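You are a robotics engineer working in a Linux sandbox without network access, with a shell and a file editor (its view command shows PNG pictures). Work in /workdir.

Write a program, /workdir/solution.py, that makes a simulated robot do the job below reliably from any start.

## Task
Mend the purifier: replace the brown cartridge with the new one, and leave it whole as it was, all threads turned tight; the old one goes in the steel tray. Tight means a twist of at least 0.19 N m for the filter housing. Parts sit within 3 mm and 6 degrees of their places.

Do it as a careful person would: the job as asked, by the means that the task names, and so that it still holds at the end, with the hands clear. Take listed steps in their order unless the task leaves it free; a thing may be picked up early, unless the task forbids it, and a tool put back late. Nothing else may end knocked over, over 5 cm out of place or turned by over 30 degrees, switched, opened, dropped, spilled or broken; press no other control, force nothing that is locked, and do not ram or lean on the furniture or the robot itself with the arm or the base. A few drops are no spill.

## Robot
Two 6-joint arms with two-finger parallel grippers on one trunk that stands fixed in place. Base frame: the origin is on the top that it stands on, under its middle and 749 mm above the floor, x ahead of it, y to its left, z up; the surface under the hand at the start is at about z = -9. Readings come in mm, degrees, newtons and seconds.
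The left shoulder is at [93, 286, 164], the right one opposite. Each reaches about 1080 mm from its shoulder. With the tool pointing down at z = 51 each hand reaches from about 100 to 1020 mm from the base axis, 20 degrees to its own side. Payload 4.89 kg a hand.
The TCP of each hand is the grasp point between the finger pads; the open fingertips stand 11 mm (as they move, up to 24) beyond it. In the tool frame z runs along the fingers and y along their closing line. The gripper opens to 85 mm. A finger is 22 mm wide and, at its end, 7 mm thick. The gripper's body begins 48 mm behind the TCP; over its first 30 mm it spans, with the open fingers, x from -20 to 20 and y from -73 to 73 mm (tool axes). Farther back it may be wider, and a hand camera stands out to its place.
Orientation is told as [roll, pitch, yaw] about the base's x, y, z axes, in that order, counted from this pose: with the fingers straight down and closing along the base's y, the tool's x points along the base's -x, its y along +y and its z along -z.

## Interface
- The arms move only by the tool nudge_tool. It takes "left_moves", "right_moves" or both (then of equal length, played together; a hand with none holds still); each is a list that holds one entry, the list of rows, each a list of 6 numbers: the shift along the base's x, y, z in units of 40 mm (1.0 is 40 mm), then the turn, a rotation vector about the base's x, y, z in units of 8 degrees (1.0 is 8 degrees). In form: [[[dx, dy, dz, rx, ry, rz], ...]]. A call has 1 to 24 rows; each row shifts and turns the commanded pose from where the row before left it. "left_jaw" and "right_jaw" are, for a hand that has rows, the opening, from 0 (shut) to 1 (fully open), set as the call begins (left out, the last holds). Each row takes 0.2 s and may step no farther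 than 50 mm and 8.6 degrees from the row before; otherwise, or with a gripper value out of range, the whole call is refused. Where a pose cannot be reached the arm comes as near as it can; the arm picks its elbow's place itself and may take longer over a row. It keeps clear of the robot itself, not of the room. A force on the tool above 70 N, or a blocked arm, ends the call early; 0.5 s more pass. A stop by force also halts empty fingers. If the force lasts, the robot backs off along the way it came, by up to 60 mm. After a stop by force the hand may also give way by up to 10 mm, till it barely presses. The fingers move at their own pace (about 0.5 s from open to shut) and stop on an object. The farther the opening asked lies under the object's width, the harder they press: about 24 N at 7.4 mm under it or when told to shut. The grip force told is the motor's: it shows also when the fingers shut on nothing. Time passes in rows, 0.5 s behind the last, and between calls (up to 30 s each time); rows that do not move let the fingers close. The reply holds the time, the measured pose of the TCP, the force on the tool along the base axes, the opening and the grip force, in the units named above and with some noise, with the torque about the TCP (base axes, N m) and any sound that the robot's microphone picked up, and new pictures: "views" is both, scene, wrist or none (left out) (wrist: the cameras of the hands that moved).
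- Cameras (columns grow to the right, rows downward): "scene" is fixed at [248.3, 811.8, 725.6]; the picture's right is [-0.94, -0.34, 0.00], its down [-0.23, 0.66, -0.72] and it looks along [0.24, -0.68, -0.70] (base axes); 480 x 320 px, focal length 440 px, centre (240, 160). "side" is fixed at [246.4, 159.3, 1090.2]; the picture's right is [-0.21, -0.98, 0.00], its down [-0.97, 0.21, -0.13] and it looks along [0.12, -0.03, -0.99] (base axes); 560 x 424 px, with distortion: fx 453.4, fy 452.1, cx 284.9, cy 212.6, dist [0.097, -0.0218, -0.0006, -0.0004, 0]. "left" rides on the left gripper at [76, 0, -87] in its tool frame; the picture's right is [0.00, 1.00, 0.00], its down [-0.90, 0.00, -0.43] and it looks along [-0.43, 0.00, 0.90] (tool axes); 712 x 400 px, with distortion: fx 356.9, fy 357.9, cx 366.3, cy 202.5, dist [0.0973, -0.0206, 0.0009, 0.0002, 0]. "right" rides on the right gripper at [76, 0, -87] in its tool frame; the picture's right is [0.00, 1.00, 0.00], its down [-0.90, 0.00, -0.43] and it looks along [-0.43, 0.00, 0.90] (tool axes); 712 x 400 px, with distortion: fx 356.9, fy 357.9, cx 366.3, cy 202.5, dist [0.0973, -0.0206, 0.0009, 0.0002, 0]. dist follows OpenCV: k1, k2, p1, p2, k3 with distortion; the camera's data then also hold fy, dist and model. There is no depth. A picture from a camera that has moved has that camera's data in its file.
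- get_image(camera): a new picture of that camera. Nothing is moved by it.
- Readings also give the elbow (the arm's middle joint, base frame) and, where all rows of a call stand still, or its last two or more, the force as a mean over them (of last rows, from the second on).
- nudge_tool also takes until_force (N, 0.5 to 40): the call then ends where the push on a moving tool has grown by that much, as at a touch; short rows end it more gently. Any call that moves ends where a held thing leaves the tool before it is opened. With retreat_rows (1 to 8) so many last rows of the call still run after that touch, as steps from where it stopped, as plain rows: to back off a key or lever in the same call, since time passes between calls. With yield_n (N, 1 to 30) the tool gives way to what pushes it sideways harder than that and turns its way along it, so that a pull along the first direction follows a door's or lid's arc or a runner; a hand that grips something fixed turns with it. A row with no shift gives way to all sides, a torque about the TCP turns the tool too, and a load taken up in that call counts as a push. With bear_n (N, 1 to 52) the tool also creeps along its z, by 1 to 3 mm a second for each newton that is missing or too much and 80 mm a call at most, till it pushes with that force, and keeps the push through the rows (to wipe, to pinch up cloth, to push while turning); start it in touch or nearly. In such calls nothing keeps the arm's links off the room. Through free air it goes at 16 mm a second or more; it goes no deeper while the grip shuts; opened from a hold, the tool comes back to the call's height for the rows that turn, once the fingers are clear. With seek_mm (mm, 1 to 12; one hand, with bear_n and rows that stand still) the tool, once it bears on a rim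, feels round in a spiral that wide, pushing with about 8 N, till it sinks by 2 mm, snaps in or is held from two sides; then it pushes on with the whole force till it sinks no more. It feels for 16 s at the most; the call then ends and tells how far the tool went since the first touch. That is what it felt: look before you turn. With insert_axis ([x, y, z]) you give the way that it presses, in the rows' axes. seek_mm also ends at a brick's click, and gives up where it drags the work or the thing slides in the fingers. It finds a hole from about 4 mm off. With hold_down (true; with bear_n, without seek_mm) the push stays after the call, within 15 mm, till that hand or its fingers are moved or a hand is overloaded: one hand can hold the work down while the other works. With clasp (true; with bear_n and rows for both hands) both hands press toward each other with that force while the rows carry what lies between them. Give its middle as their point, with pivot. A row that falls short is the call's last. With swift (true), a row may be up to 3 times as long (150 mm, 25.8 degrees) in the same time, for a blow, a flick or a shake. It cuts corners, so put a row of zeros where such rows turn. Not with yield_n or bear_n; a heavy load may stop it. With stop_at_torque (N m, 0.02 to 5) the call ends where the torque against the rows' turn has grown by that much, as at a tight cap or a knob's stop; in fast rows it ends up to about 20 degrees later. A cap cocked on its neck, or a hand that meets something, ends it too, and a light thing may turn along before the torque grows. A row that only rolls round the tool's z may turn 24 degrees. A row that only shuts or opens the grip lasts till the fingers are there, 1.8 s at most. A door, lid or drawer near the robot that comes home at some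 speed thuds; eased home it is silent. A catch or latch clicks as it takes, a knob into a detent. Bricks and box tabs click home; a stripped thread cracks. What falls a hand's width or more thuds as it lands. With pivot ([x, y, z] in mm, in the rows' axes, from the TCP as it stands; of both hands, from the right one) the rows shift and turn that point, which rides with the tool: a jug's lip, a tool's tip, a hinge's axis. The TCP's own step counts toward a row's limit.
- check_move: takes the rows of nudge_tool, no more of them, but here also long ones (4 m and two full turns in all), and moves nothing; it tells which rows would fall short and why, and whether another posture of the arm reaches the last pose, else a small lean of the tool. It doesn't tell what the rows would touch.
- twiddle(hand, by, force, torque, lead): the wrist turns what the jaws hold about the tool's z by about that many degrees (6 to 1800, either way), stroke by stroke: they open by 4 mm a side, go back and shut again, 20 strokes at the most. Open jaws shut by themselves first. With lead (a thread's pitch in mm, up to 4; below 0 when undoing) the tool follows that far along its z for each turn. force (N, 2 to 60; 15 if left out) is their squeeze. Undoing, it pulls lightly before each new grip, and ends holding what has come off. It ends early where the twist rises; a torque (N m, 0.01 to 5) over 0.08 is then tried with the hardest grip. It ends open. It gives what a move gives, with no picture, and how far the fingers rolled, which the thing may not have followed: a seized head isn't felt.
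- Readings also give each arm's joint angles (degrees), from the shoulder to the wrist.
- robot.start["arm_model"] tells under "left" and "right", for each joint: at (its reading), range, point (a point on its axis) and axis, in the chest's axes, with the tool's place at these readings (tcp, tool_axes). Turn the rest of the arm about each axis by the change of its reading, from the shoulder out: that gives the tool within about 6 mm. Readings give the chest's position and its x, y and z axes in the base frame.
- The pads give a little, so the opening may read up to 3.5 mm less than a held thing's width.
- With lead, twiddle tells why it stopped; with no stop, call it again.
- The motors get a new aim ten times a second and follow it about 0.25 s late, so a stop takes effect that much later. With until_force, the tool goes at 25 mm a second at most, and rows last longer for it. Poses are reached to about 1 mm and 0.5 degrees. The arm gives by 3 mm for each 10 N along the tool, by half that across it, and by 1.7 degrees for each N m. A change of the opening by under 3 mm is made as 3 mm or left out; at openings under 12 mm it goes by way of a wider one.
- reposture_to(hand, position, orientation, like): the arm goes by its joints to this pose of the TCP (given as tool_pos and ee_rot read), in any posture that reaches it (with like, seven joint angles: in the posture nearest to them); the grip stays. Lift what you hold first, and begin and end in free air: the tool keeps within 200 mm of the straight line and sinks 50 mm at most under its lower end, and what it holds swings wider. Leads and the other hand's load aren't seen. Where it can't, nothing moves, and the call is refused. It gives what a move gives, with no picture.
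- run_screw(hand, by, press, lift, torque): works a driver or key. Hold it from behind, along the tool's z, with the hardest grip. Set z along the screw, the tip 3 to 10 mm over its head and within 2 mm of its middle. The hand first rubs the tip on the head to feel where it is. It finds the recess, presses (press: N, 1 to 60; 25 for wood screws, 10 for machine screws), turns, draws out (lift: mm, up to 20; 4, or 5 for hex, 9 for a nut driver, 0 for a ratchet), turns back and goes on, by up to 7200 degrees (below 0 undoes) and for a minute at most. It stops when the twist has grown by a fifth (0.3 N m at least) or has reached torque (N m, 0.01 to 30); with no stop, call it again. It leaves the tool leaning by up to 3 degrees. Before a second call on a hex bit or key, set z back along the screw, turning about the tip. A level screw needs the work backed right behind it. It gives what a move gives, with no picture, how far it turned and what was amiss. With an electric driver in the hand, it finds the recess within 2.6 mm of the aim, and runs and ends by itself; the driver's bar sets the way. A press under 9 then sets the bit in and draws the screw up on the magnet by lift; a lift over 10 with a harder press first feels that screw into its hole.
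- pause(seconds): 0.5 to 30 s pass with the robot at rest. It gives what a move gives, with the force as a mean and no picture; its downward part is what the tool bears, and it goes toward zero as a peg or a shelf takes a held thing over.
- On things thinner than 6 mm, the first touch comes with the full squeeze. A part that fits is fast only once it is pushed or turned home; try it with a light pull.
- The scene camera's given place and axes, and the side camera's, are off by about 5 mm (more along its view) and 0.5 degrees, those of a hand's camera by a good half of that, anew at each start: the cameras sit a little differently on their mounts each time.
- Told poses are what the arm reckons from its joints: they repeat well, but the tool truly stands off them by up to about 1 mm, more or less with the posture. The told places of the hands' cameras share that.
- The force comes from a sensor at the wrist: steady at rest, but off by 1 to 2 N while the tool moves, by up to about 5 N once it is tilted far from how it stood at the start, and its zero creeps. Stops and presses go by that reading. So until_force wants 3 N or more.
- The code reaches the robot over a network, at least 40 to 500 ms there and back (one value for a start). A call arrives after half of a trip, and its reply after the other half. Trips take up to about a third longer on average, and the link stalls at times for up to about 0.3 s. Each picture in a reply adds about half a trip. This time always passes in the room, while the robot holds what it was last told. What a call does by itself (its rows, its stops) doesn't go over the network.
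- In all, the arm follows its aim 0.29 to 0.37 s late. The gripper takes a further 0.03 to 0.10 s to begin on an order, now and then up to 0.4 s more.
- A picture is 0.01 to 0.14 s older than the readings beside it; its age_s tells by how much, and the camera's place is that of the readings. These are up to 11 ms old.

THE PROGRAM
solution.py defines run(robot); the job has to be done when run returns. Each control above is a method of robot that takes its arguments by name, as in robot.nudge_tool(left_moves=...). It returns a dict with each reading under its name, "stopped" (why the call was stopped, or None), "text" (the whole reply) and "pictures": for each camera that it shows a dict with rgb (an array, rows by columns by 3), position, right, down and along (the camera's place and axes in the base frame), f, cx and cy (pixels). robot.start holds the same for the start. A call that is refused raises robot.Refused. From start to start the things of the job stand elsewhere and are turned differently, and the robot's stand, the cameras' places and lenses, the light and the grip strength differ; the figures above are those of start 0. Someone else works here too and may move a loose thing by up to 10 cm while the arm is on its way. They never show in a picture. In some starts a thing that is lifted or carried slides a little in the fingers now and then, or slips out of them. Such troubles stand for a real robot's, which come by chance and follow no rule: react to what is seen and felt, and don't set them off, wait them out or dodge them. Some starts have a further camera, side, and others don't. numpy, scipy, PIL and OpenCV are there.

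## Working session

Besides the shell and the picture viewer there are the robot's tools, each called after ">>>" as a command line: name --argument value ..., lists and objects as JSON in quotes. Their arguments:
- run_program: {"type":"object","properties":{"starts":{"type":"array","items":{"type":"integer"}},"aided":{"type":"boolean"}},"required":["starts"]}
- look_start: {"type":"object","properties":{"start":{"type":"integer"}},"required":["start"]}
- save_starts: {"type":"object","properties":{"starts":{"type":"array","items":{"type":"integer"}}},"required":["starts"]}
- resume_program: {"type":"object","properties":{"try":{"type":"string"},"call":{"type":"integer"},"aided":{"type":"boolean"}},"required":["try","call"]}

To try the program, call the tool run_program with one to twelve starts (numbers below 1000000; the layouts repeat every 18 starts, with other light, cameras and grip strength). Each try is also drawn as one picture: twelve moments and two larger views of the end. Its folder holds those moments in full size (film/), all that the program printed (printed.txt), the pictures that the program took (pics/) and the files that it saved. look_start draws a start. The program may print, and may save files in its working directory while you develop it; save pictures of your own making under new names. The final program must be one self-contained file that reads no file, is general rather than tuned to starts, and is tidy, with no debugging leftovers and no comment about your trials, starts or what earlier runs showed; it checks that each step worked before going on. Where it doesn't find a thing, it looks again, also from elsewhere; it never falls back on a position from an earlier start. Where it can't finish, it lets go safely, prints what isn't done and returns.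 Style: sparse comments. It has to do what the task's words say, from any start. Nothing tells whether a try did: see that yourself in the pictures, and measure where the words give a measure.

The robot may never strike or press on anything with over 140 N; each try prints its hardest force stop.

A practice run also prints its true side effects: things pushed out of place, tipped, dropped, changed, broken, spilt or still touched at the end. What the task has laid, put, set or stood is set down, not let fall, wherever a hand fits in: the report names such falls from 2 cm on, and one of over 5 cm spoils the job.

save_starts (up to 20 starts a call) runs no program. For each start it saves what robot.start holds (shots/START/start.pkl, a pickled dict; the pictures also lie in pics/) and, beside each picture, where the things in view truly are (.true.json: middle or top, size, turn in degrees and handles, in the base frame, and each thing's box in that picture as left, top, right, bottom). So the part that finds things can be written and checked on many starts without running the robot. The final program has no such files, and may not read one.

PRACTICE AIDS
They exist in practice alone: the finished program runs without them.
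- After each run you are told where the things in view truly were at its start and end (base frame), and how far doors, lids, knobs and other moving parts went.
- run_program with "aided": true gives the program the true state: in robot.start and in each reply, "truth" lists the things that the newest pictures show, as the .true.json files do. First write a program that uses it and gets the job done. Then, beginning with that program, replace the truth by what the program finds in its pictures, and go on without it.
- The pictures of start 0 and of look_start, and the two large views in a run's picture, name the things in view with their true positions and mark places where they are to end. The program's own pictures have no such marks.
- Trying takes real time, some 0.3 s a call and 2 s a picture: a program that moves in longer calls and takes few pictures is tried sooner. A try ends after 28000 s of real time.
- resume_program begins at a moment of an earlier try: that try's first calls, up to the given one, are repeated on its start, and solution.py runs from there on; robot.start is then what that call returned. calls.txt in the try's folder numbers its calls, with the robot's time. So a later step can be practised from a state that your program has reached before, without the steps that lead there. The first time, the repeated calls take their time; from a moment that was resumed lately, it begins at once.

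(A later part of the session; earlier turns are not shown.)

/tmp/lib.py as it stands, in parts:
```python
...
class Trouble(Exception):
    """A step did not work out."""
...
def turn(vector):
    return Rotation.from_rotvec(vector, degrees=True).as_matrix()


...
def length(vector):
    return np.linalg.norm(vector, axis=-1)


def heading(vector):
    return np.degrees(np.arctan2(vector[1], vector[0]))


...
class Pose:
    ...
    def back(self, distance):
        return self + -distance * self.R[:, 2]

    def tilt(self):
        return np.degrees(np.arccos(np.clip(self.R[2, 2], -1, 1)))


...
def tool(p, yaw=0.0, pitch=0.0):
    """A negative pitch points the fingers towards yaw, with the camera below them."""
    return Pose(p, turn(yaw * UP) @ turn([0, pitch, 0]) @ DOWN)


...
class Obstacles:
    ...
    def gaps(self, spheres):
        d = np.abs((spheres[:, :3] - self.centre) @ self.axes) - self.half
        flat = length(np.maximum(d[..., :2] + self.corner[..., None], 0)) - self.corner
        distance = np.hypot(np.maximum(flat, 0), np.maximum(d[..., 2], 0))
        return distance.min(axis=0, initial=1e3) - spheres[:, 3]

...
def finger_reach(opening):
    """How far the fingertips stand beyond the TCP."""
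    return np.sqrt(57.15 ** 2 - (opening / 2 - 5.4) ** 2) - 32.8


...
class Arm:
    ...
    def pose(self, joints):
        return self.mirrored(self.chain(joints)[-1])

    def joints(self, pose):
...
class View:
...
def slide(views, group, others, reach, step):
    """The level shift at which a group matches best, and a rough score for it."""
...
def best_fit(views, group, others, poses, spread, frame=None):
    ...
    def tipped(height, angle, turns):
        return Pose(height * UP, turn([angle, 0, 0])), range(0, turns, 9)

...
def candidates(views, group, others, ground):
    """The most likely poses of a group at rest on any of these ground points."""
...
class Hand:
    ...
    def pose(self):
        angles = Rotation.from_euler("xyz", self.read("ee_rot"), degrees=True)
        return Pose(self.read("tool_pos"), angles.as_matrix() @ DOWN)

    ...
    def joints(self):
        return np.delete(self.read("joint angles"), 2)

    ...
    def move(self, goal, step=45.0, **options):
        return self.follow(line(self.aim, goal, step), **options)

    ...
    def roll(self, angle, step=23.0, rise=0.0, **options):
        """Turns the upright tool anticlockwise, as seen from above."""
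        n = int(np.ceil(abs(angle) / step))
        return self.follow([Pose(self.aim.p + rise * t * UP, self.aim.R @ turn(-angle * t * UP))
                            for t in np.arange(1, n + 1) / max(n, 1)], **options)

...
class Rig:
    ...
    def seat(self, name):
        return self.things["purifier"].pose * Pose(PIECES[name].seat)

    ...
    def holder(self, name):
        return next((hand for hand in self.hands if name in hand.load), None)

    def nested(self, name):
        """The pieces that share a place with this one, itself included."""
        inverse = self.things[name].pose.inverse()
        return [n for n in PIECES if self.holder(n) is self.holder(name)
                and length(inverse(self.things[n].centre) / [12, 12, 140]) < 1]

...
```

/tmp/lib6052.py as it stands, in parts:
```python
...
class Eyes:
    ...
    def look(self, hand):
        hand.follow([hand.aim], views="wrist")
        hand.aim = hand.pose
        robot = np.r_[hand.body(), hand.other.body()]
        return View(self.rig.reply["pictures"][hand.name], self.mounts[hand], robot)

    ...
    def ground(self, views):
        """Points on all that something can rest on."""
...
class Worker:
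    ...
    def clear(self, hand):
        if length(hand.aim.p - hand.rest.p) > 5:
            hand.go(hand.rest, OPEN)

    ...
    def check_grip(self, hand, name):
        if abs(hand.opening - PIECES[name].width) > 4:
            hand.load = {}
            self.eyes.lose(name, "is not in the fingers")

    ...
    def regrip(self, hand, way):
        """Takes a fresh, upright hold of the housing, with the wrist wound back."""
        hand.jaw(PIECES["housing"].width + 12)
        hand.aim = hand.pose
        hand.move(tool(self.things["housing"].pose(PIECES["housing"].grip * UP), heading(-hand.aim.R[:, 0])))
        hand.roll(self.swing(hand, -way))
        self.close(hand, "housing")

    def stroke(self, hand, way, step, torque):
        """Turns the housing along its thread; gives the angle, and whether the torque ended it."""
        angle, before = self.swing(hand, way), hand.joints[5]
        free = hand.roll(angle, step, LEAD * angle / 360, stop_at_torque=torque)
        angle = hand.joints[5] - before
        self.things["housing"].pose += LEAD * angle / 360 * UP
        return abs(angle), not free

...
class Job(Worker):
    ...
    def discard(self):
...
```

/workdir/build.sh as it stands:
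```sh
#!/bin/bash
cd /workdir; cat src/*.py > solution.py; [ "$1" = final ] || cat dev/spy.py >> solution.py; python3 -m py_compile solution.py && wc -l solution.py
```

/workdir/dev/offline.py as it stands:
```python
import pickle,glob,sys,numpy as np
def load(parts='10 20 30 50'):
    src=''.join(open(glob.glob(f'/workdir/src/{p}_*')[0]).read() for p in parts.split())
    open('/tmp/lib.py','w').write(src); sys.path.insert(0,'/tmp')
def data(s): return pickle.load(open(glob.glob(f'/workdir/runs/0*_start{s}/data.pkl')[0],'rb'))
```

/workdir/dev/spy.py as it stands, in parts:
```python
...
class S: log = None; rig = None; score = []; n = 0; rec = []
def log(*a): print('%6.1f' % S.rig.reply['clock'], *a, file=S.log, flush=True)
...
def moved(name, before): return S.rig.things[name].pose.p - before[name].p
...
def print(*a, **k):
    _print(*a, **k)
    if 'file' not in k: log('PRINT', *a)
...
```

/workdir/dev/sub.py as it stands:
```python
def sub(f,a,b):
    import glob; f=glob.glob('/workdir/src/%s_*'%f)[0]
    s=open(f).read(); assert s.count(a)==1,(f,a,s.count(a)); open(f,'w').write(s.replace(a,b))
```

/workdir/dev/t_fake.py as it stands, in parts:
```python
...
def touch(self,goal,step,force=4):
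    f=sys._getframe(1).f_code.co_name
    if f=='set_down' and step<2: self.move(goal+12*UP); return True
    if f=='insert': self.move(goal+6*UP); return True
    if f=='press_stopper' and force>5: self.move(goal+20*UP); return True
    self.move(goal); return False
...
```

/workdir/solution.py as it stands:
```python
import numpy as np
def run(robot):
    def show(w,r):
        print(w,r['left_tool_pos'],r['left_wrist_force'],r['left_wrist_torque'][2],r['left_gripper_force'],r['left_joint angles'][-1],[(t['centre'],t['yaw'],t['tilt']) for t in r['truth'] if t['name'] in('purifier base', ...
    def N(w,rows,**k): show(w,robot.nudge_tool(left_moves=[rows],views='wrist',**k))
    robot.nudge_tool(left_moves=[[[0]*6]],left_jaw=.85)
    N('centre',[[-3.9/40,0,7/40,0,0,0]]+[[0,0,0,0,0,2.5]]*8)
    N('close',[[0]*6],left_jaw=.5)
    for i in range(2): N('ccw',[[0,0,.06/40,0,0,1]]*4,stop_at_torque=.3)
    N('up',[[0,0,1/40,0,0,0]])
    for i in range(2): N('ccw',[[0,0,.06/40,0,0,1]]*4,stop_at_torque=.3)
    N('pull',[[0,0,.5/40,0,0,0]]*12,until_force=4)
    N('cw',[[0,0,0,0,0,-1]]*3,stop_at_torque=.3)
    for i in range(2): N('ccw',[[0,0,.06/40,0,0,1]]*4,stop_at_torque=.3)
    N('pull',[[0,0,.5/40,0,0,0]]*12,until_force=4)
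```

>>> resume_program --try "025_start205" --call 95 --aided true

```text
start 205: the program ran to its end; ended at 256 s after 13 calls; force stops 0; side effects: wf housing0 is still touched; picture: runs/028_start205/film.png
truly, at the start (base frame, mm): purifier base middle [251.0, 51.0, 87.0], turned -69.0 degrees; new cartridge middle [225.0, 406.0, 48.0], turned -11.0 degrees; carbon block middle [258.0, 33.0, 79.0], turned -69.0 degrees; guard cage middle [224.0, 121.0, 83.0], turned -69.0 degrees; guard cage middle [258.0, 33.0, 83.0], turned -69.0 degrees; locking bar middle [241.0, 77.0, 158.0], turned -69.0 degrees; filter housing middle [224.0, 121.0, 92.0], turned -69.0 degrees; filter housing middle [258.0, 33.0, 92.0], turned -69.0 degrees; brown cartridge middle [224.0, 121.0, 79.0], turned -69.0 degrees; scrap top [256.0, -213.0, -2.0], turned -42.0 degrees; purifier leaflet middle [492.0, 202.0, 127.0], turned -76.0 degrees
truly, at the end (base frame, mm): purifier base middle [251.0, 52.0, 87.0], turned -69.0 degrees; new cartridge middle [225.0, 406.0, 48.0], turned -11.0 degrees; carbon block middle [258.0, 33.0, 79.0], turned -69.0 degrees; guard cage middle [223.0, 122.0, 83.0], turned -69.0 degrees; guard cage middle [258.0, 33.0, 83.0], turned -69.0 degrees; locking bar middle [141.0, -41.0, 10.0], turned -90.0 degrees; filter housing middle [224.0, 122.0, 106.0], turned 169.0 degrees; filter housing middle [258.0, 33.0, 92.0], turned -69.0 degrees; brown cartridge middle [223.0, 122.0, 79.0], turned -69.0 degrees; scrap top [256.0, -213.0, -2.0], turned -42.0 degrees; purifier leaflet middle [492.0, 202.0, 127.0], turned -76.0 degrees; peg stand middle [210.0, 364.0, 7.0], turned -63.0 degrees; steel tray middle [256.0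, -213.0, 14.0], turned -42.0 degrees
centre [223.4, 122.8, 145.2] [0.2, -0.3, -0.6] -0.02 0.0 0.5 [([251.0, 52.0, 87.0], -69.0, 0), ([224.0, 122.0, 100.0], 135.0, 0)]  []
close [223.2, 122.8, 145.5] [-0.3, -0.3, 0.7] 0.0 28.9 0.4 [([251.0, 52.0, 87.0], -69.0, 0), ([224.0, 122.0, 100.0], 135.0, 0)]  []
ccw [223.4, 122.7, 145.5] [-0.2, 0.1, 0.1] 0.02 28.5 4.0 [([251.0, 52.0, 87.0], -69.0, 0), ([224.0, 122.0, 100.0], 130.0, 0)] stopped in row 3 (left hand): the torque grew by the amount  []
ccw [223.3, 122.6, 145.4] [0.2, -0.2, -0.3] 0.04 29.3 11.9 [([251.0, 52.0, 87.0], -69.0, 0), ([224.0, 122.0, 100.0], 133.0, 0)] stopped in row 3 (left hand): the torque grew by the amount  []
up [223.3, 122.6, 145.4] [0.5, -0.5, -3.2] 0.05 29.1 11.8 [([251.0, 52.0, 87.0], -69.0, 0), ([224.0, 122.0, 100.0], 133.0, 0)]  []
ccw [223.2, 122.4, 145.6] [-0.6, 0.4, 0.5] 0.05 28.6 17.5 [([251.0, 52.0, 87.0], -69.0, 0), ([224.0, 122.0, 100.0], 130.0, 0)] stopped in row 3 (left hand): the torque grew by the amount  []
ccw [223.2, 122.3, 145.7] [0.6, -0.3, -0.5] 0.04 28.8 27.0 [([251.0, 52.0, 87.0], -69.0, 0), ([224.0, 122.0, 100.0], 129.0, 0)] stopped in row 3 (left hand): the torque grew by the amount  []
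pull [223.0, 122.1, 145.9] [-0.3, 0.3, -0.4] 0.04 28.8 26.6 [([251.0, 52.0, 87.0], -69.0, 0), ([224.0, 122.0, 100.0], 129.0, 0)] stopped in row 5 (left hand): the force on the tool changed  []
cw [223.1, 122.3, 145.7] [0.0, -0.1, 0.0] 0.05 29.0 2.5 [([251.0, 52.0, 87.0], -69.0, 0), ([224.0, 122.0, 100.0], 105.0, 0)]  []
ccw [223.0, 122.1, 145.9] [-0.2, -0.4, 0.1] 0.0 28.7 34.6 [([251.0, 52.0, 87.0], -69.0, 0), ([224.0, 122.0, 100.0], 137.0, 0)]  []
ccw [223.0, 122.2, 145.9] [0.0, -0.4, -1.3] -0.01 28.6 66.7 [([251.0, 52.0, 87.0], -69.0, 0), ([223.0, 122.0, 100.0], 169.0, 0)]  []
pull [223.2, 122.0, 152.3] [-0.3, 0.0, -1.0] -0.01 29.0 66.6 [([251.0, 52.0, 87.0], -69.0, 0), ([223.0, 122.0, 106.0], 169.0, 0)]  []
```

```bash
cd /workdir && grep -l "left the tool" runs/*/log.txt; for f in $(grep -l "left the tool" runs/0[12]*/log.txt); do echo == $f; grep -B3 -A6 "left the tool" $f | cut -c1-150 | head -14; done; grep -B3 -A4 "PRINT Trying" runs/025_start81/log.txt | cut -c1-150
```

```text
runs/017_start37/log.txt
runs/025_start205/log.txt
runs/025_start89/log.txt
== runs/017_start37/log.txt
 340.4  confirm v29 l new 0.84 [ 0.3  0.7 -0.1] err [0.6 0.5 1.4] 
 346.2  confirm v30 l new 0.70 [ 0.3 -0.3 -0. ] err [ 1.1 -0.   1.4] 
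 348.5   close new 36.8 38.6 [ 2.2 -1.   0.2] 
 358.1   TEXT stopped in row 8 (left hand): the held thing left the tool; the commanded pose is now the measured one
 358.1 PRINT Trying to put the new cartridge in: the left hand was stopped: stopped in row 8 (left hand): the held thing left the tool; the commanded 
 378.1  search new 0.82 [341.5 405.8  -5.5] tilt 0 err [ 0.5 -0.2  1. ]  9s
 394.5  confirm v36 l new 0.81 [-0.3  0.3  0. ] err [0.2 0.1 1. ] 
 400.1  confirm v37 l new 0.84 [ 0.  -0.4 -0.2] err [ 0.2 -0.3  0.8] 
 402.4   close new 37.7 38.9 [ 0.3 -0.3  0.2] 
 408.9  held v38 new 0.79 [-1.3 -0.5 76.3] [0.9 0.2] open 37.7 err [0.3 0.1 0.7] 0.9s
 408.9  confirm v38 l purifier 0.75 [-0.5  2.   0. ] err [0.4 0.7 1.6] 
== runs/025_start205/log.txt
 172.4   touch unscrew [ 0.2 -0.5 -4.8] [-0.4 -0.2 -1.2] True
 179.9   close housing 55.1 29.5 [-1.1 -2.6  0.8] 
 183.4   stroke [321.   0.] [223.3 121.3 147.6] [ 0.1 -0.6 -0.8] -0.01
 191.8   TEXT stopped in row 21 (left hand): the held thing left the tool; the commanded pose is now the measured one
 191.8   touch lift [ -0.5   0.2 -30.8] [-0.2 -0.4  0.2] True
 191.8 PRINT Trying to unscrew the housing: the housing is not in the fingers
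 213.4  search housing 0.58 [220.7 122.4  26.2] tilt 0 err [-2.3  1.4 -7.3]  5s
 223.4  confirm v20 l housing 0.56 [ 0.5  0.8 -0. ] err [-1.8  2.1 -7.3] 
 228.8  confirm v21 l housing 0.57 [ 5.  -1.5  0. ] err [ 3.3  0.7 -7.3] 
 230.9   close housing 55.8 29.0 [-3.3 -4.   1.3] 
 236.5   close housing 56.1 29.5 [-2. -5.  1.] 
 242.9   TEXT stopped in row 14 (left hand): the held thing left the tool; the commanded pose is now the measured one
 242.9   stroke [320.   1.] [224.9 125.3 141.2] [-1.7  0.3 -0.1] -0.05
 253.5 PRINT Trying to unscrew the housing: the housing is not in the fingers
== runs/025_start89/log.txt
 112.9  confirm v9 l new 0.76 [-0.3 -0.4 -0. ] err [-0.1 -1.3  1.6] 
 119.2  confirm v10 l new 0.67 [ 0.2  0.3 -0.1] err [ 0.2 -0.8  1.5] 
 122.0   close new 36.9 38.9 [ 0.2 -0.8  0.4] 
 124.7   TEXT stopped in row 10 (left hand): the held thing left the tool; the commanded pose is now the measured one
 124.7   touch lift [ -8.7   6.8 -21.1] [-0.2 -1.1  0.1] True
 124.7 PRINT Trying to stand the new cartridge up: the new is not in the fingers
 149.9  search new 0.79 [218.  577.4  13.6] tilt 90 err [0.6 0.6 0.6]  11s
 175.5  confirm v16 l new 0.74 [-0.2 -0.8 -0.1] err [ 0.5 -0.2  0.5] 
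 182.0  confirm v17 l new 0.73 [-0.2  0.2 -0.2] err [0.4 0.3 0.3] 
 184.8   close new 36.9 38.9 [-0.1 -1.1  0.6] 
 574.7 STEP put the locking bar back
 581.1  confirm v43 l bar 0.89 [0.1 0.2 0.1] err [ 0.  -0.9  1.1] 
 586.6  confirm v44 l bar 0.26 [0. 0. 0.] err [19.  81.1  1.1] FAIL
 586.6 PRINT Trying to put the locking bar back: the bar is not where it was
 611.4  search bar 0.92 [341.4 -21.9  -3.9] tilt 0 err [0.4 0.1 1.1]  32s
 651.6  confirm v50 l bar 0.92 [-0.1  0.6  0. ] err [0.3 0.7 1.1] 
 657.2  confirm v51 l bar 0.82 [-0.1 -0.5  0.1] err [0.2 0.2 1.3] 
 659.4   close bar 14.0 24.3 [0.  0.3 0.8] 
```

```bash
cd /workdir && cat dev/t_fake.py dev/vis.py | cut -c1-220
```

```text
import sys,glob,time,io,contextlib,os
from offline import *
n='lib%d'%os.getpid(); open(f'/tmp/{n}.py','w').write(''.join(open(f).read() for f in sorted(glob.glob('/workdir/src/*.py')))); sys.path.insert(0,'/tmp')
exec(f'from {n} import *')
import vis
class Fake:
    class Refused(Exception): pass
    def __init__(s,st):
        d,s.th,s.vs=vis.scene(st); s.start=dict(d['start']); s.r=dict(s.start); s.arms={h:Arm(h,s.start) for h in('left','right')}; s.turned=0
    def check_move(s,**k): return dict(text="")
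    def pause(s,seconds): return dict(s.r,left_wrist_torque=[0,0,.4],right_wrist_torque=[0,0,.4])
    def nudge_tool(s,**k):
        r=dict(s.r); r['stopped']=None; r['text']=''
        for h in s.arms:
            if h+'_moves' not in k: continue
            P=Pose(r[h+'_tool_pos'],Rotation.from_euler('xyz',r[h+'_ee_rot'],degrees=True).as_matrix()@DOWN)
            q0=np.delete(r[h+'_joint angles'],2)
            for row in k[h+'_moves'][0]:
                assert length(row[:3])<=1.25
                P=Pose(P.p+np.array(row[:3])*40,turn(np.array(row[3:])*8)@P.R); r['clock']+=.2
                q=s.arms[h].joints(P); assert q is not None and np.abs(q-q0).max()<40,(q,q0); q0=q
                if k.get('stop_at_torque',1)<.5:
                    s.turned-=row[5]*8
                    if s.turned>1050: r['stopped']='t'; break
            r[h+'_tool_pos']=P.p; r[h+'_ee_rot']=Rotation.from_matrix(P.R@DOWN).as_euler('xyz',degrees=True); r[h+'_joint angles']=np.insert(q,2,0)
            if h+'_jaw' in k: r[h+'_opening']=k[h+'_jaw']*85
        r['clock']+=.8; s.r=r; return r
def touch(self,goal,step,force=4):
    f=sys._getframe(1).f_code.co_name
    if f=='set_down' and step<2: self.move(goal+12*UP); return True
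    if f=='insert': self.move(goal+6*UP); return True
    if f=='press_stopper' and force>5: self.move(goal+20*UP); return True
    self.move(goal); return False
Hand.touch=touch
def survey(s):
    rig=s.rig; f=rig.robot; rig.left.go(tool((350,420,400),0,20)); rig.right.go(tool((350,-310,400),0,20)); rig.left.go(tool((350,130,400),0,20))
    for k,t in f.th.items(): s.things[k]=Thing(k,Pose(t.pose.p,t.pose.R))
    for k in ('cage','stopper'): s.things[k]=Thing(k,rig.seat(k))
    rig.table=s.things['purifier'].pose.p[2]; assert len(s.lost)==5,s.lost; s.lost=[]; s.ground(f.vs[:4])
Eyes.survey=survey; Eyes.confirm=lambda *a:None; Eyes.held=lambda *a:None
Worker.close=lambda s,h,n: h.jaw(PIECES[n].width)
old=Worker.set_down
def sd(s,h,n,p,*a): print('PARK',h.name[0],n,p.p[:2].round().astype(int)); old(s,h,n,p,*a)
Worker.set_down=sd
for st in map(int,sys.argv[1:]) if sys.argv[1:] else range(18,36):
    t=time.time(); f=Fake(st); o=io.StringIO()
    try:
        with contextlib.redirect_stdout(o): run(f)
    finally: print(st-18,round(f.r['clock']),round(time.time()-t,1),o.getvalue().replace('PARK','').replace('\n',' ').replace('The cartridge is replaced and the purifier is closed.','ok'),flush=True)
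from offline import *; load('10 20 30 40 50')
from lib import *
import json
np.set_printoptions(precision=2,suppress=True,linewidth=220)
NOB=np.zeros((0,4))
CAM=Pose((76,0,-87),np.c_[[0,1,0],[-0.9031,0,-0.4293],[-0.4293,0,0.9031]])
def tcp(rep,h): return Pose(rep[h+'_tool_pos'],Rotation.from_euler('xyz',rep[h+'_ee_rot'],degrees=True).as_matrix()@DOWN)
def body(d,rep):
    return np.vstack([b for h in ('left','right') for b in (*Arm(h,d['start']).links(np.delete(rep[h+'_joint angles'],2)),placed(tcp(rep,h),hand_beads(rep[h+'_opening'])))])
def picture(f):
    j=json.load(open(f.replace('.png','')+'.json')); j['rgb']=cv2.imread(f.replace('.png','')+'.png')[...,::-1]; return j
def draw(view,group,others=[],zoom=2,size=None,label='',gamma=.7):
    pts,px,n=view.outline(group,others)
    im=(255*(np.clip(view.rgb[...,::-1],0,255)/255)**gamma).astype(np.uint8)
    if len(px)==0: px=view.middle[None]; n=np.array([[1.,0]])
    c=(px.min(0)+px.max(0))/2
    if size: zoom=min(size[0]/(np.ptp(px[:,0])+24),size[1]/(np.ptp(px[:,1])+24),6)
    else: size=tuple((view.size*zoom).astype(int)); c=view.size/2
    M=np.array([[zoom,0,size[0]/2-zoom*c[0]],[0,zoom,size[1]/2-zoom*c[1]]])
    im=cv2.warpAffine(im,M,size,flags=cv2.INTER_CUBIC)
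    off,cl=view.edges(px,n,3)
    for p,o,w in zip(px@M[:,:2].T+M[:,2],off,cl):
        cv2.circle(im,tuple((p*16).astype(int)),20,(0,255,0) if w>.5 and abs(o)<1 else (0,255,255) if w>.5 else (0,0,255),-1,cv2.LINE_AA,4)
    cv2.putText(im,label,(3,14),0,.45,(255,255,0),1,cv2.LINE_AA)
    return im
def show(ims,c,f='/tmp/m.png'):
    ims=ims+[ims[0]*0]*(-len(ims)%c)
    cv2.imwrite(f,np.vstack([np.hstack(ims[i:i+c]) for i in range(0,len(ims),c)]))
TOLD={'left':Pose((76.3,-.55,-87.3),turn([0,-.06,-.02])@CAM.R),'right':Pose((76.7,.05,-86.2),turn([0,-.06,-.02])@CAM.R)}
def mount_of(pics,h):
    vs=[]
    for p in pics:
        v=View(p,Pose(),NOB); v.told=Pose(TOLD[h].p,Rotation.from_matrix(TOLD[h].R).as_matrix()); v.remount(Pose()); vs.append(v)
    C=vs[0].camera; best=[]
    for dz in range(-15,16,3):
        F=Thing('fingers',Pose(-C.p/length(C.p)*dz))
        F.pose+=slide(vs,[F],[],8,.5)[1]
        fit(vs,[F],[],(4,4,4,.05,.05,.2),C); best.append((agreement(vs,[F],[]),dz,F))
    F=max(best)[2]
    return C.inverse()*F.pose.inverse()*C,vs,F
def scene(s):
    d=data(s); T=d['truth']; z=T['purifier base']['foot_top_z'][0]
    yaw=T['purifier base']['yaw']; R=turn(yaw*UP)
    o=np.mean([np.array(T[n]['centre'])-R[:,0]*x for n,x in (('purifier base',75),('brown cartridge',0),('carbon block',95),('locking bar',47.5))],0)
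    P=level([*o[:2],z],yaw); th={}
    th['purifier']=Thing('purifier',P); th['housing']=Thing('housing',P+HOUSING_Z*UP); th['bar']=Thing('bar',P*Pose((47.5,0,BAR_Z))); th['old']=Thing('old',P+SOCKET_Z*UP)
    l=T['purifier leaflet']; th['leaflet']=Thing('leaflet',level(l['centre'][:2]+[z],l['yaw'])*Pose((0,-95,0),turn([60,0,0])))
    for k,n in (('stand','peg stand'),('tray','steel tray')): th[k]=Thing(k,level(T[n]['centre'][:2]+[z],T[n]['yaw']))
    n=T['new cartridge']; th['new']=Thing('new',level(n['centre'],n['yaw'])*Pose(R=turn([n['tilt'],0,0]))*Pose((0,0,-41.5)))
    M={h:mount_of([v['pic'] for v in d['views'] if v['hand']==h][:3],h)[0] for h in ('left','right')}
    vs=[]
    for v in d['views']:
        w=View(v['pic'],M[v['hand']],body(d,v['reply'])); w.tag=v['tag']; w.h=v['hand']; w.tcp=tcp(v['reply'],v['hand']); vs.append(w)
    return d,th,vs
def bundle(cases,reach=3,sig=2.0,tie={}):
    "cases: (views, group, others, spread, frame); prints the radial / vertical change wanted for every edge"
    import scipy.sparse as sp, scipy.sparse.linalg as sl
    cols={}; R=[];C=[];V=[];b=[];w=[];pri={};keys=[]
    def col(k,s): pri[k]=s; return cols.setdefault(k,len(cols))
    for ci,(views,group,others,spread,frame) in enumerate(cases):
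        frame=frame or Pose(group[0].centre)
        for view in views:
            for th in group:
                eye=th.pose.inverse()(view.camera.p)
                for pi,part in enumerate(th.parts):
                    for kind,m in zip([k for k in 'lh' if k in part.edges]+['s','s'],part.marks(eye)):
                        P=th.pose(m[:,:3]); ok=view.shows(P,group+others)
                        if not ok.any(): continue
                        m=m[ok];P=P[ok]; px=view.project(P); t=view.project(P+.1*m[:,3:]@th.pose.R.T)-px; n=t[:,::-1]*[1,-1]/length(t)[:,None]
                        off,cl=view.edges(px,n,reach); d=lambda mv:((view.project(P+.1*mv)-px)*n).sum(1)*10
                        rel=(m[:,:3]-part.centre)*[1,1,0]; core=np.clip(rel,-(part.half-part.corner),part.half-part.corner)*[1,1,0]; out=rel-core; out/=length(out)[:,None]+1e-9
                        name=tie.get((th.name,pi),(th.name,pi))
                        ent=[]
                        if part.corner==part.half[0]: ent.append((col((*name,'r'),sig),d(out@th.pose.R.T)))
                        else: ent+=[(col((*name,a),sig),d((out*e)@th.pose.R.T)) for a,e in zip('xy',np.eye(3))]
                        if abs(part.centre[:2]).max()>0 and th.name in('fingers','bar'): ent.append((col((*name,'at'),sig),d(th.pose.R@np.sign(part.centre*[1,1,0]))))
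                        if th.name=='purifier' and pi==0: ent+=[(col((*name,'at'+a),sig),d(th.pose.R@e)) for a,e in zip('xy',np.eye(3))]
                        if kind!='s': ent.append((col((*name,kind),sig),d(th.pose.R[:,2])))
                        for k,mv in enumerate([*frame.R.T,*(np.cross(np.radians(a),P-frame.p) for a in frame.R.T)]): ent.append((col((ci,k),spread[k]),d(mv)))
                        i=np.arange(len(off))+len(b); b+=list(off); w+=list(cl); keys+=[(*name,kind)]*len(off)
                        for c,v in ent: R.append(i);C.append(i*0+c);V.append(v)
    A=sp.csr_matrix((np.concatenate(V),(np.concatenate(R),np.concatenate(C)))); b=np.array(b); w=np.array(w); x=np.zeros(A.shape[1]); P=sp.diags([1/pri[k]**2 for k in cols])
    for s in (3,2,1.5,1,.8,.8):
        W=sp.diags(w/(1+((b-A@x)/s)**2)**2/4); x=sl.spsolve((A.T@W@A+P).tocsc(),A.T@W@b)
    r=b-A@x; out={}
    for k,c in cols.items():
        if isinstance(k[0],str): out.setdefault(k[:2],[]).append('%s %+.2f'%(k[2],x[c]))
    ka=np.array([str(k) for k in keys])
    for k in sorted(out):
        print(k,' '.join(out[k]),' | hits',' '.join('%s %.2f(%d)'%(e,(w*(abs(r)<1))[ka==str((*k,e))].mean(),(ka==str((*k,e))).sum()) for e in 'lhs' if (ka==str((*k,e))).any()))
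```

```bash
cd /workdir/dev && python3 - <<'E'
from sub import sub
# --- vision
sub(40,'''            "cage": [(Pose(), [0]), tipped(23, 90, 360)],
''','''            "cage": [(Pose(), [0]), tipped(23, 90, 360)],
            "stopper": [],
''')
sub(40,'''def table_top(''','''def lodged(views, group, others, floor):
    """The most likely poses of a group that came to rest somewhere on its way straight down."""
    before, found = group[0].pose, []
    obstacles = Obstacles([thing for thing in others if thing.name == "purifier"])
    for drop in np.arange(-9, before.p[2] - floor, 3):
        put(group, before + -drop * UP)
        score, shift = slide(views, group, others, 16, 2)
        if obstacles.gaps(np.r_[group[0].centre + shift, 0][None])[0] > 0:
            found.append((score, group[0].pose + shift))
    put(group, before)
    return [pose for _, pose in sorted(found, key=first, reverse=True)[:5]]


def table_top(''')
# --- eyes
sub(60,'''        group, others = self.rig.group(name)
        others = [thing for thing in others if thing.name not in self.lost]
        before = group[0].pose
        poses = candidates(views, group, others, self.ground(views)) + [before]
        if name in PIECES and length((before.p - self.rig.seat(name).p)[:2]) < 20:
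            poses.append(self.rig.seat(name))
        if best_fit(views, group, others, poses, LEVEL if self.calibrated else FREE) < FOUND:
            put(group, before)
            raise Trouble(f"the {name} is nowhere to be seen")
''','''        group, others = self.among(name)
        before = group[0].pose
        poses = candidates(views, group, others, self.ground(views)) + [before]
        if name in PIECES:
            poses += lodged(views, group, others, self.rig.table)
        if best_fit(views, group, others, poses, LEVEL if self.calibrated else FREE) < FOUND:
            put(group, before)
            if name in self.lost:
                raise Trouble(f"the {name} is nowhere to be seen")

    def trace(self, views, name, reach, least):
        """Whether a thing shows within reach of where it should be; if so, its pose is corrected."""
        group, others = self.among(name)
        before = group[0].pose
        poses = [before, before + slide(views, group, others, reach, reach / 12)[1]]
        if best_fit(views, group, others, poses, LEVEL) >= least:
            return True
        put(group, before)
        return False
''')
sub(60,'''    def search(self, views, name):
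''','''    def among(self, name):
        group, others = self.rig.group(name)
        return group, [thing for thing in others if thing.name not in self.lost]

    def search(self, views, name):
''')
sub(60,'''            del self.lost[:2]
        while self.lost:
            self.search(views, self.lost[0])
            del self.lost[0]
''','''            self.lost -= {"purifier", "leaflet"}
        for name in filter(self.rig.exposed, [*FIXTURES, *PIECES]):
            if name in self.lost or not self.trace(views, name, 6, CLEAR):
                self.search(views, name)
            self.lost.discard(name)
        self.lost.clear()
''')
sub(60,'''        if name not in self.lost:
            self.lost.append(name)
''','''        self.lost.add(name)
''')
sub(60,'''        """Checks by a picture that a thing is within reach of where it should be, and corrects its pose."""
        views, (group, others) = [view or self.look(hand)], self.rig.group(name)
        before = group[0].pose
        poses = [before, before + slide(views, group, others, reach, reach / 12)[1]]
        if best_fit(views, group, others, poses, LEVEL) < CONFIRMED:
            put(group, before)
''','''        if not self.trace([view or self.look(hand)], name, reach, CONFIRMED):
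''')
sub(60,'self.lost = ["purifier", "leaflet", "stand", "tray", "new"]','self.lost = {*FIXTURES, "new"}')
sub(60,'FOUND, CONFIRMED = 0.5, 0.4','CLEAR, FOUND, CONFIRMED = 0.62, 0.5, 0.4')
sub(60,'and finds what is lost."""','and finds what is lost or was moved."""')
sub(20,'CARTRIDGES = ("old", "new")\n','CARTRIDGES = ("old", "new")\nFIXTURES = ("purifier", "leaflet", "stand", "tray")\n')
sub(50,'''    def group(self, name):''','''    def exposed(self, name):
        return name in FIXTURES or self.nested(name)[0] == name and not self.holder(name)

    def group(self, name):''')
E
```

```text
(no output)
```

```bash
cd /workdir/dev && python3 - <<'E'
from sub import sub
sub(60,'''        for name in filter(self.rig.exposed, [*FIXTURES, *PIECES]):
            if name in self.lost or not self.trace(views, name, 6, CLEAR):
                self.search(views, name)
            self.lost.discard(name)
        self.lost.clear()
''','''        for name in (*FIXTURES, *PIECES):
            if name in self.lost or self.rig.exposed(name) and not self.trace(views, name, 6, CLEAR):
                self.search(views, name)
            self.lost.discard(name)
''')
sub(60,'self.lost.add(name)','self.lost.add("cage" if name == "stopper" else name)')
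sub(40,'''            "stopper": [],
''','')
sub(70,'''        for _ in range(STROKES):
            self.regrip(hand, 1)
            self.stroke(hand, 1, 23, 1.2)
            low = hand.aim
            caught = hand.touch(low + 5 * UP, 0.6)
            hand.move(low, 2)
            if not caught:
                return
''','''        """Turns the housing till a light pull lifts it. A thread that binds is first turned in a little."""
        binds = self.loosened
        for _ in range(STROKES):
            if binds:
                self.regrip(hand, -1)
                hand.roll(-50, 10, stop_at_torque=0.12)
            self.regrip(hand, 1)
            _, binds = self.stroke(hand, 1, 23, 0.3 if self.loosened else 1.2)
            self.loosened |= not binds
            low = hand.aim
            if not hand.touch(low + 5 * UP, 0.6):
                self.things["housing"].pose += 5 * UP
                return
            hand.move(low, 2)
''')
sub(70,'''        self.reserved = np.zeros((0, 4))
        self.ways''','''        self.reserved, self.loosened = np.zeros((0, 4)), False
        self.ways''')
sub(70,'''        angle = hand.joints[5] - before
''','''        self.check_grip(hand, "housing")
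        angle = hand.joints[5] - before
''')
# bar on its side
sub(70,'''    height = {"housing": CAP_HEIGHT, "cage": CAGE_HEIGHT}.get(thing.name, CARTRIDGE_HEIGHT)
    poses = [thing.pose]
    if thing.name in CARTRIDGES:
        poses.append(thing.pose * Pose(height * UP, turn([180, 0, 0])))
    for pose, share, lean, side, swing in product(poses, (0.65, 0.9), (60, 45, 30, 15), (0, 1), (0, -12, 12)):
        point, axis = pose(share * height * UP), pose.R[:, 2]
        grip = tool(point, heading(axis) + 180 * side, lean * (1 - 2 * side))
        grip = Pose(point, turn(axis * swing) @ grip.R).back(finger_reach(PIECES[thing.name].width) - 9)
''','''    height = {"bar": 30, "housing": CAP_HEIGHT, "cage": CAGE_HEIGHT}.get(thing.name, CARTRIDGE_HEIGHT)
    depth, swings = (0, [0]) if thing.name == "bar" else (9, [0, -12, 12])
    poses = [thing.pose]
    if thing.name in CARTRIDGES:
        poses.append(thing.pose * Pose(height * UP, turn([180, 0, 0])))
    for pose, share, lean, side, swing in product(poses, (0.65, 0.9), (68, 60, 45, 30, 15), (0, 1), swings):
        point, axis = pose(share * height * UP), pose.R[:, 2]
        grip = tool(point, heading(axis) + 180 * side, lean * (1 - 2 * side))
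        grip = Pose(point, turn(axis * swing) @ grip.R).back(finger_reach(lying_width(thing.name)) - depth)
''')
sub(70,'''def leaning_grips(thing):''','''def lying_width(name):
    """A bar that lies on its side is taken by the ends of its handle."""
    return 43 if name == "bar" else PIECES[name].width


def leaning_grips(thing):''')
sub(70,'''        if abs(hand.opening - PIECES[name].width) > 4:''','''        if all(abs(hand.opening - width) > 4 for width in (PIECES[name].width, lying_width(name))):''')
sub(70,'''        thing, tight, options = self.things[name], {"spare": 9, "shy": 0}, []
        if thing.pose.tilt() < 20:
            return
''','''        thing, options = self.things[name], []
        if thing.pose.tilt() < 20:
            return
        tight = {"spare": lying_width(name) + 9 - PIECES[name].width, "shy": 0}
''')
sub(70,'hand.jaw(PIECES[name].width + tight["spare"])','hand.jaw(lying_width(name) + 9)')
sub(70,'''        hand.load = {}
        hand.jaw(hand.opening + SPARE)
        hand.move(hand.aim.back(HOVER), 20)
        hand.engaged = False
''','''        hand.load, hand.engaged = {}, False
        hand.jaw(hand.opening + SPARE)
        hand.move(hand.aim.back(HOVER), 20)
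''')
E
cd .. && ./build.sh && cd dev && (python3 t_fake.py 18 19 25 > /tmp/a.txt & python3 t_fake.py 23 28 29 > /tmp/b.txt; wait; cat /tmp/a.txt /tmp/b.txt)
```

```text
1449 solution.py
0 267 6.1  l bar [220 190]  l housing [380 -40]  l cage [310 280]  l old [ 281 -192] ok 
1 302 6.0  l new [460 290]  l bar [370 440]  l housing [ 210 -100]  l cage [350 300]  l old [ 312 -238] ok 
7 282 5.6  l new [150 -40]  l bar [360  90]  l housing [ 410 -100]  l cage [300 260]  l old [ 271 -197] ok 
5 260 4.9  l bar [380  80]  l housing [140 130]  l cage [380 220]  l old [ 229 -173] ok 
10 257 6.1  l bar [170 120]  l housing [200 -30]  l cage [410 270]  l old [ 387 -152] ok 
11 286 6.2  l new [330  30]  l bar [270 -50]  l housing [460 350]  l cage [330 280]  l old [ 278 -211] ok 
```

```bash
cd /workdir && python3 - <<'E'
import pickle,os
for s in (7,25,43,61,205,259,133):
    f=f'shots/{s}/start.pkl'
    if os.path.exists(f):
        d=pickle.load(open(f,'rb')); print(s,d['left_tool_pos'],d['right_tool_pos'],d['pictures']['left']['f'])
E
ls runs/025_start205 | head -20
```

```text
7 [514.5, 355.2, 336.5] [544.9, -133.8, 333.3] 356.9
205 [533.0, 349.5, 379.8] [592.5, -88.2, 292.9] 356.9
259 [327.8, 286.0, 168.6] [327.1, -285.7, 168.0] 356.9
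133 [514.4, 336.8, 300.2] [532.6, -175.4, 376.8] 356.9
calls.txt
film
film.png
log.txt
pics
printed.txt
solution.py
v001.pkl
v002.pkl
v003.pkl
v004.pkl
v005.pkl
v006.pkl
v007.pkl
v008.pkl
v009.pkl
v010.pkl
v011.pkl
v012.pkl
v013.pkl
```

>>> save_starts --starts '[43,509,514,515,516,518,504,506,510,512,521]'

```text
shots/43: start.pkl, pics/000_scene.true.json, pics/000_right.true.json, pics/000_left.true.json, pics/000_side.true.json
shots/509: start.pkl, pics/000_scene.true.json, pics/000_right.true.json, pics/000_left.true.json, pics/000_side.true.json
shots/514: start.pkl, pics/000_scene.true.json, pics/000_right.true.json, pics/000_left.true.json, pics/000_side.true.json
shots/515: start.pkl, pics/000_scene.true.json, pics/000_right.true.json, pics/000_left.true.json, pics/000_side.true.json
shots/516: start.pkl, pics/000_scene.true.json, pics/000_right.true.json, pics/000_left.true.json, pics/000_side.true.json
shots/518: start.pkl, pics/000_scene.true.json, pics/000_right.true.json, pics/000_left.true.json, pics/000_side.true.json
shots/504: start.pkl, pics/000_scene.true.json, pics/000_right.true.json, pics/000_left.true.json, pics/000_side.true.json
shots/506: start.pkl, pics/000_scene.true.json, pics/000_right.true.json, pics/000_left.true.json, pics/000_side.true.json
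shots/510: start.pkl, pics/000_scene.true.json, pics/000_right.true.json, pics/000_left.true.json, pics/000_side.true.json
shots/512: start.pkl, pics/000_scene.true.json, pics/000_right.true.json, pics/000_left.true.json, pics/000_side.true.json
shots/521: start.pkl, pics/000_scene.true.json, pics/000_right.true.json, pics/000_left.true.json, pics/000_side.true.json
```

```bash
cd /workdir && cat > dev/faults.py <<'E'
"usage: faults.py '{start: [(step word, piece, rows), ...]}' ; appends the fault injection to solution.py"
import sys,pickle
plan={tuple(pickle.load(open(f'/workdir/shots/{s}/start.pkl','rb'))['left_tool_pos']):v for s,v in eval(sys.argv[1]).items()}
open('/workdir/solution.py','a').write('''
PLAN = %r
_follow2, _attempt2 = Hand.follow, Job.attempt
def attempt2(self, what, *a):
    S.what, S.rows = what, 0; return _attempt2(self, what, *a)
Job.attempt = attempt2
def follow2(self, poses, jaw=None, **k):
    todo = PLAN.get(tuple(self.rig.robot.start['left_tool_pos']), [])
    if todo and todo[0][0] in S.what and todo[0][1] in self.load:
        n = todo[0][2] - S.rows; S.rows += len(poses)
        if n < len(poses) and 'views' not in k:
            if n > 0 and not _follow2(self, poses[:n], jaw, **k): return False
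            log('DROP', todo.pop(0), self.pose.p); w = self.opening
            _follow2(self, [self.aim], w + 5); _follow2(self, [self.aim], w - 14)
            self.rig.reply['stopped'] = 'dropped'; return False
    return _follow2(self, poses, jaw, **k)
Hand.follow = follow2
''' % plan)
E
./build.sh && python3 dev/faults.py "{509:[('cage off','cage',12),('bar back','bar',16)],514:[('bar off','bar',6),('cage off','cage',24)],515:[('bar off','bar',12),('cage back','cage',14)],516:[('brown','old',5),('cage back','cage',24)],518:[('unscrew','housing',32),('bar back','bar',14)],504:[('bar off','bar',10),('brown','old',14)],506:[('tight','housing',20),('bar back','bar',20)],510:[('bar off','bar',14),('cage off','cage',19)],512:[('new cartridge in','new',20),('tight','housing',34)],521:[('bar off','bar',9),('cage off','cage',27)]}" && python3 -m py_compile solution.py
```

```text
1449 solution.py
```

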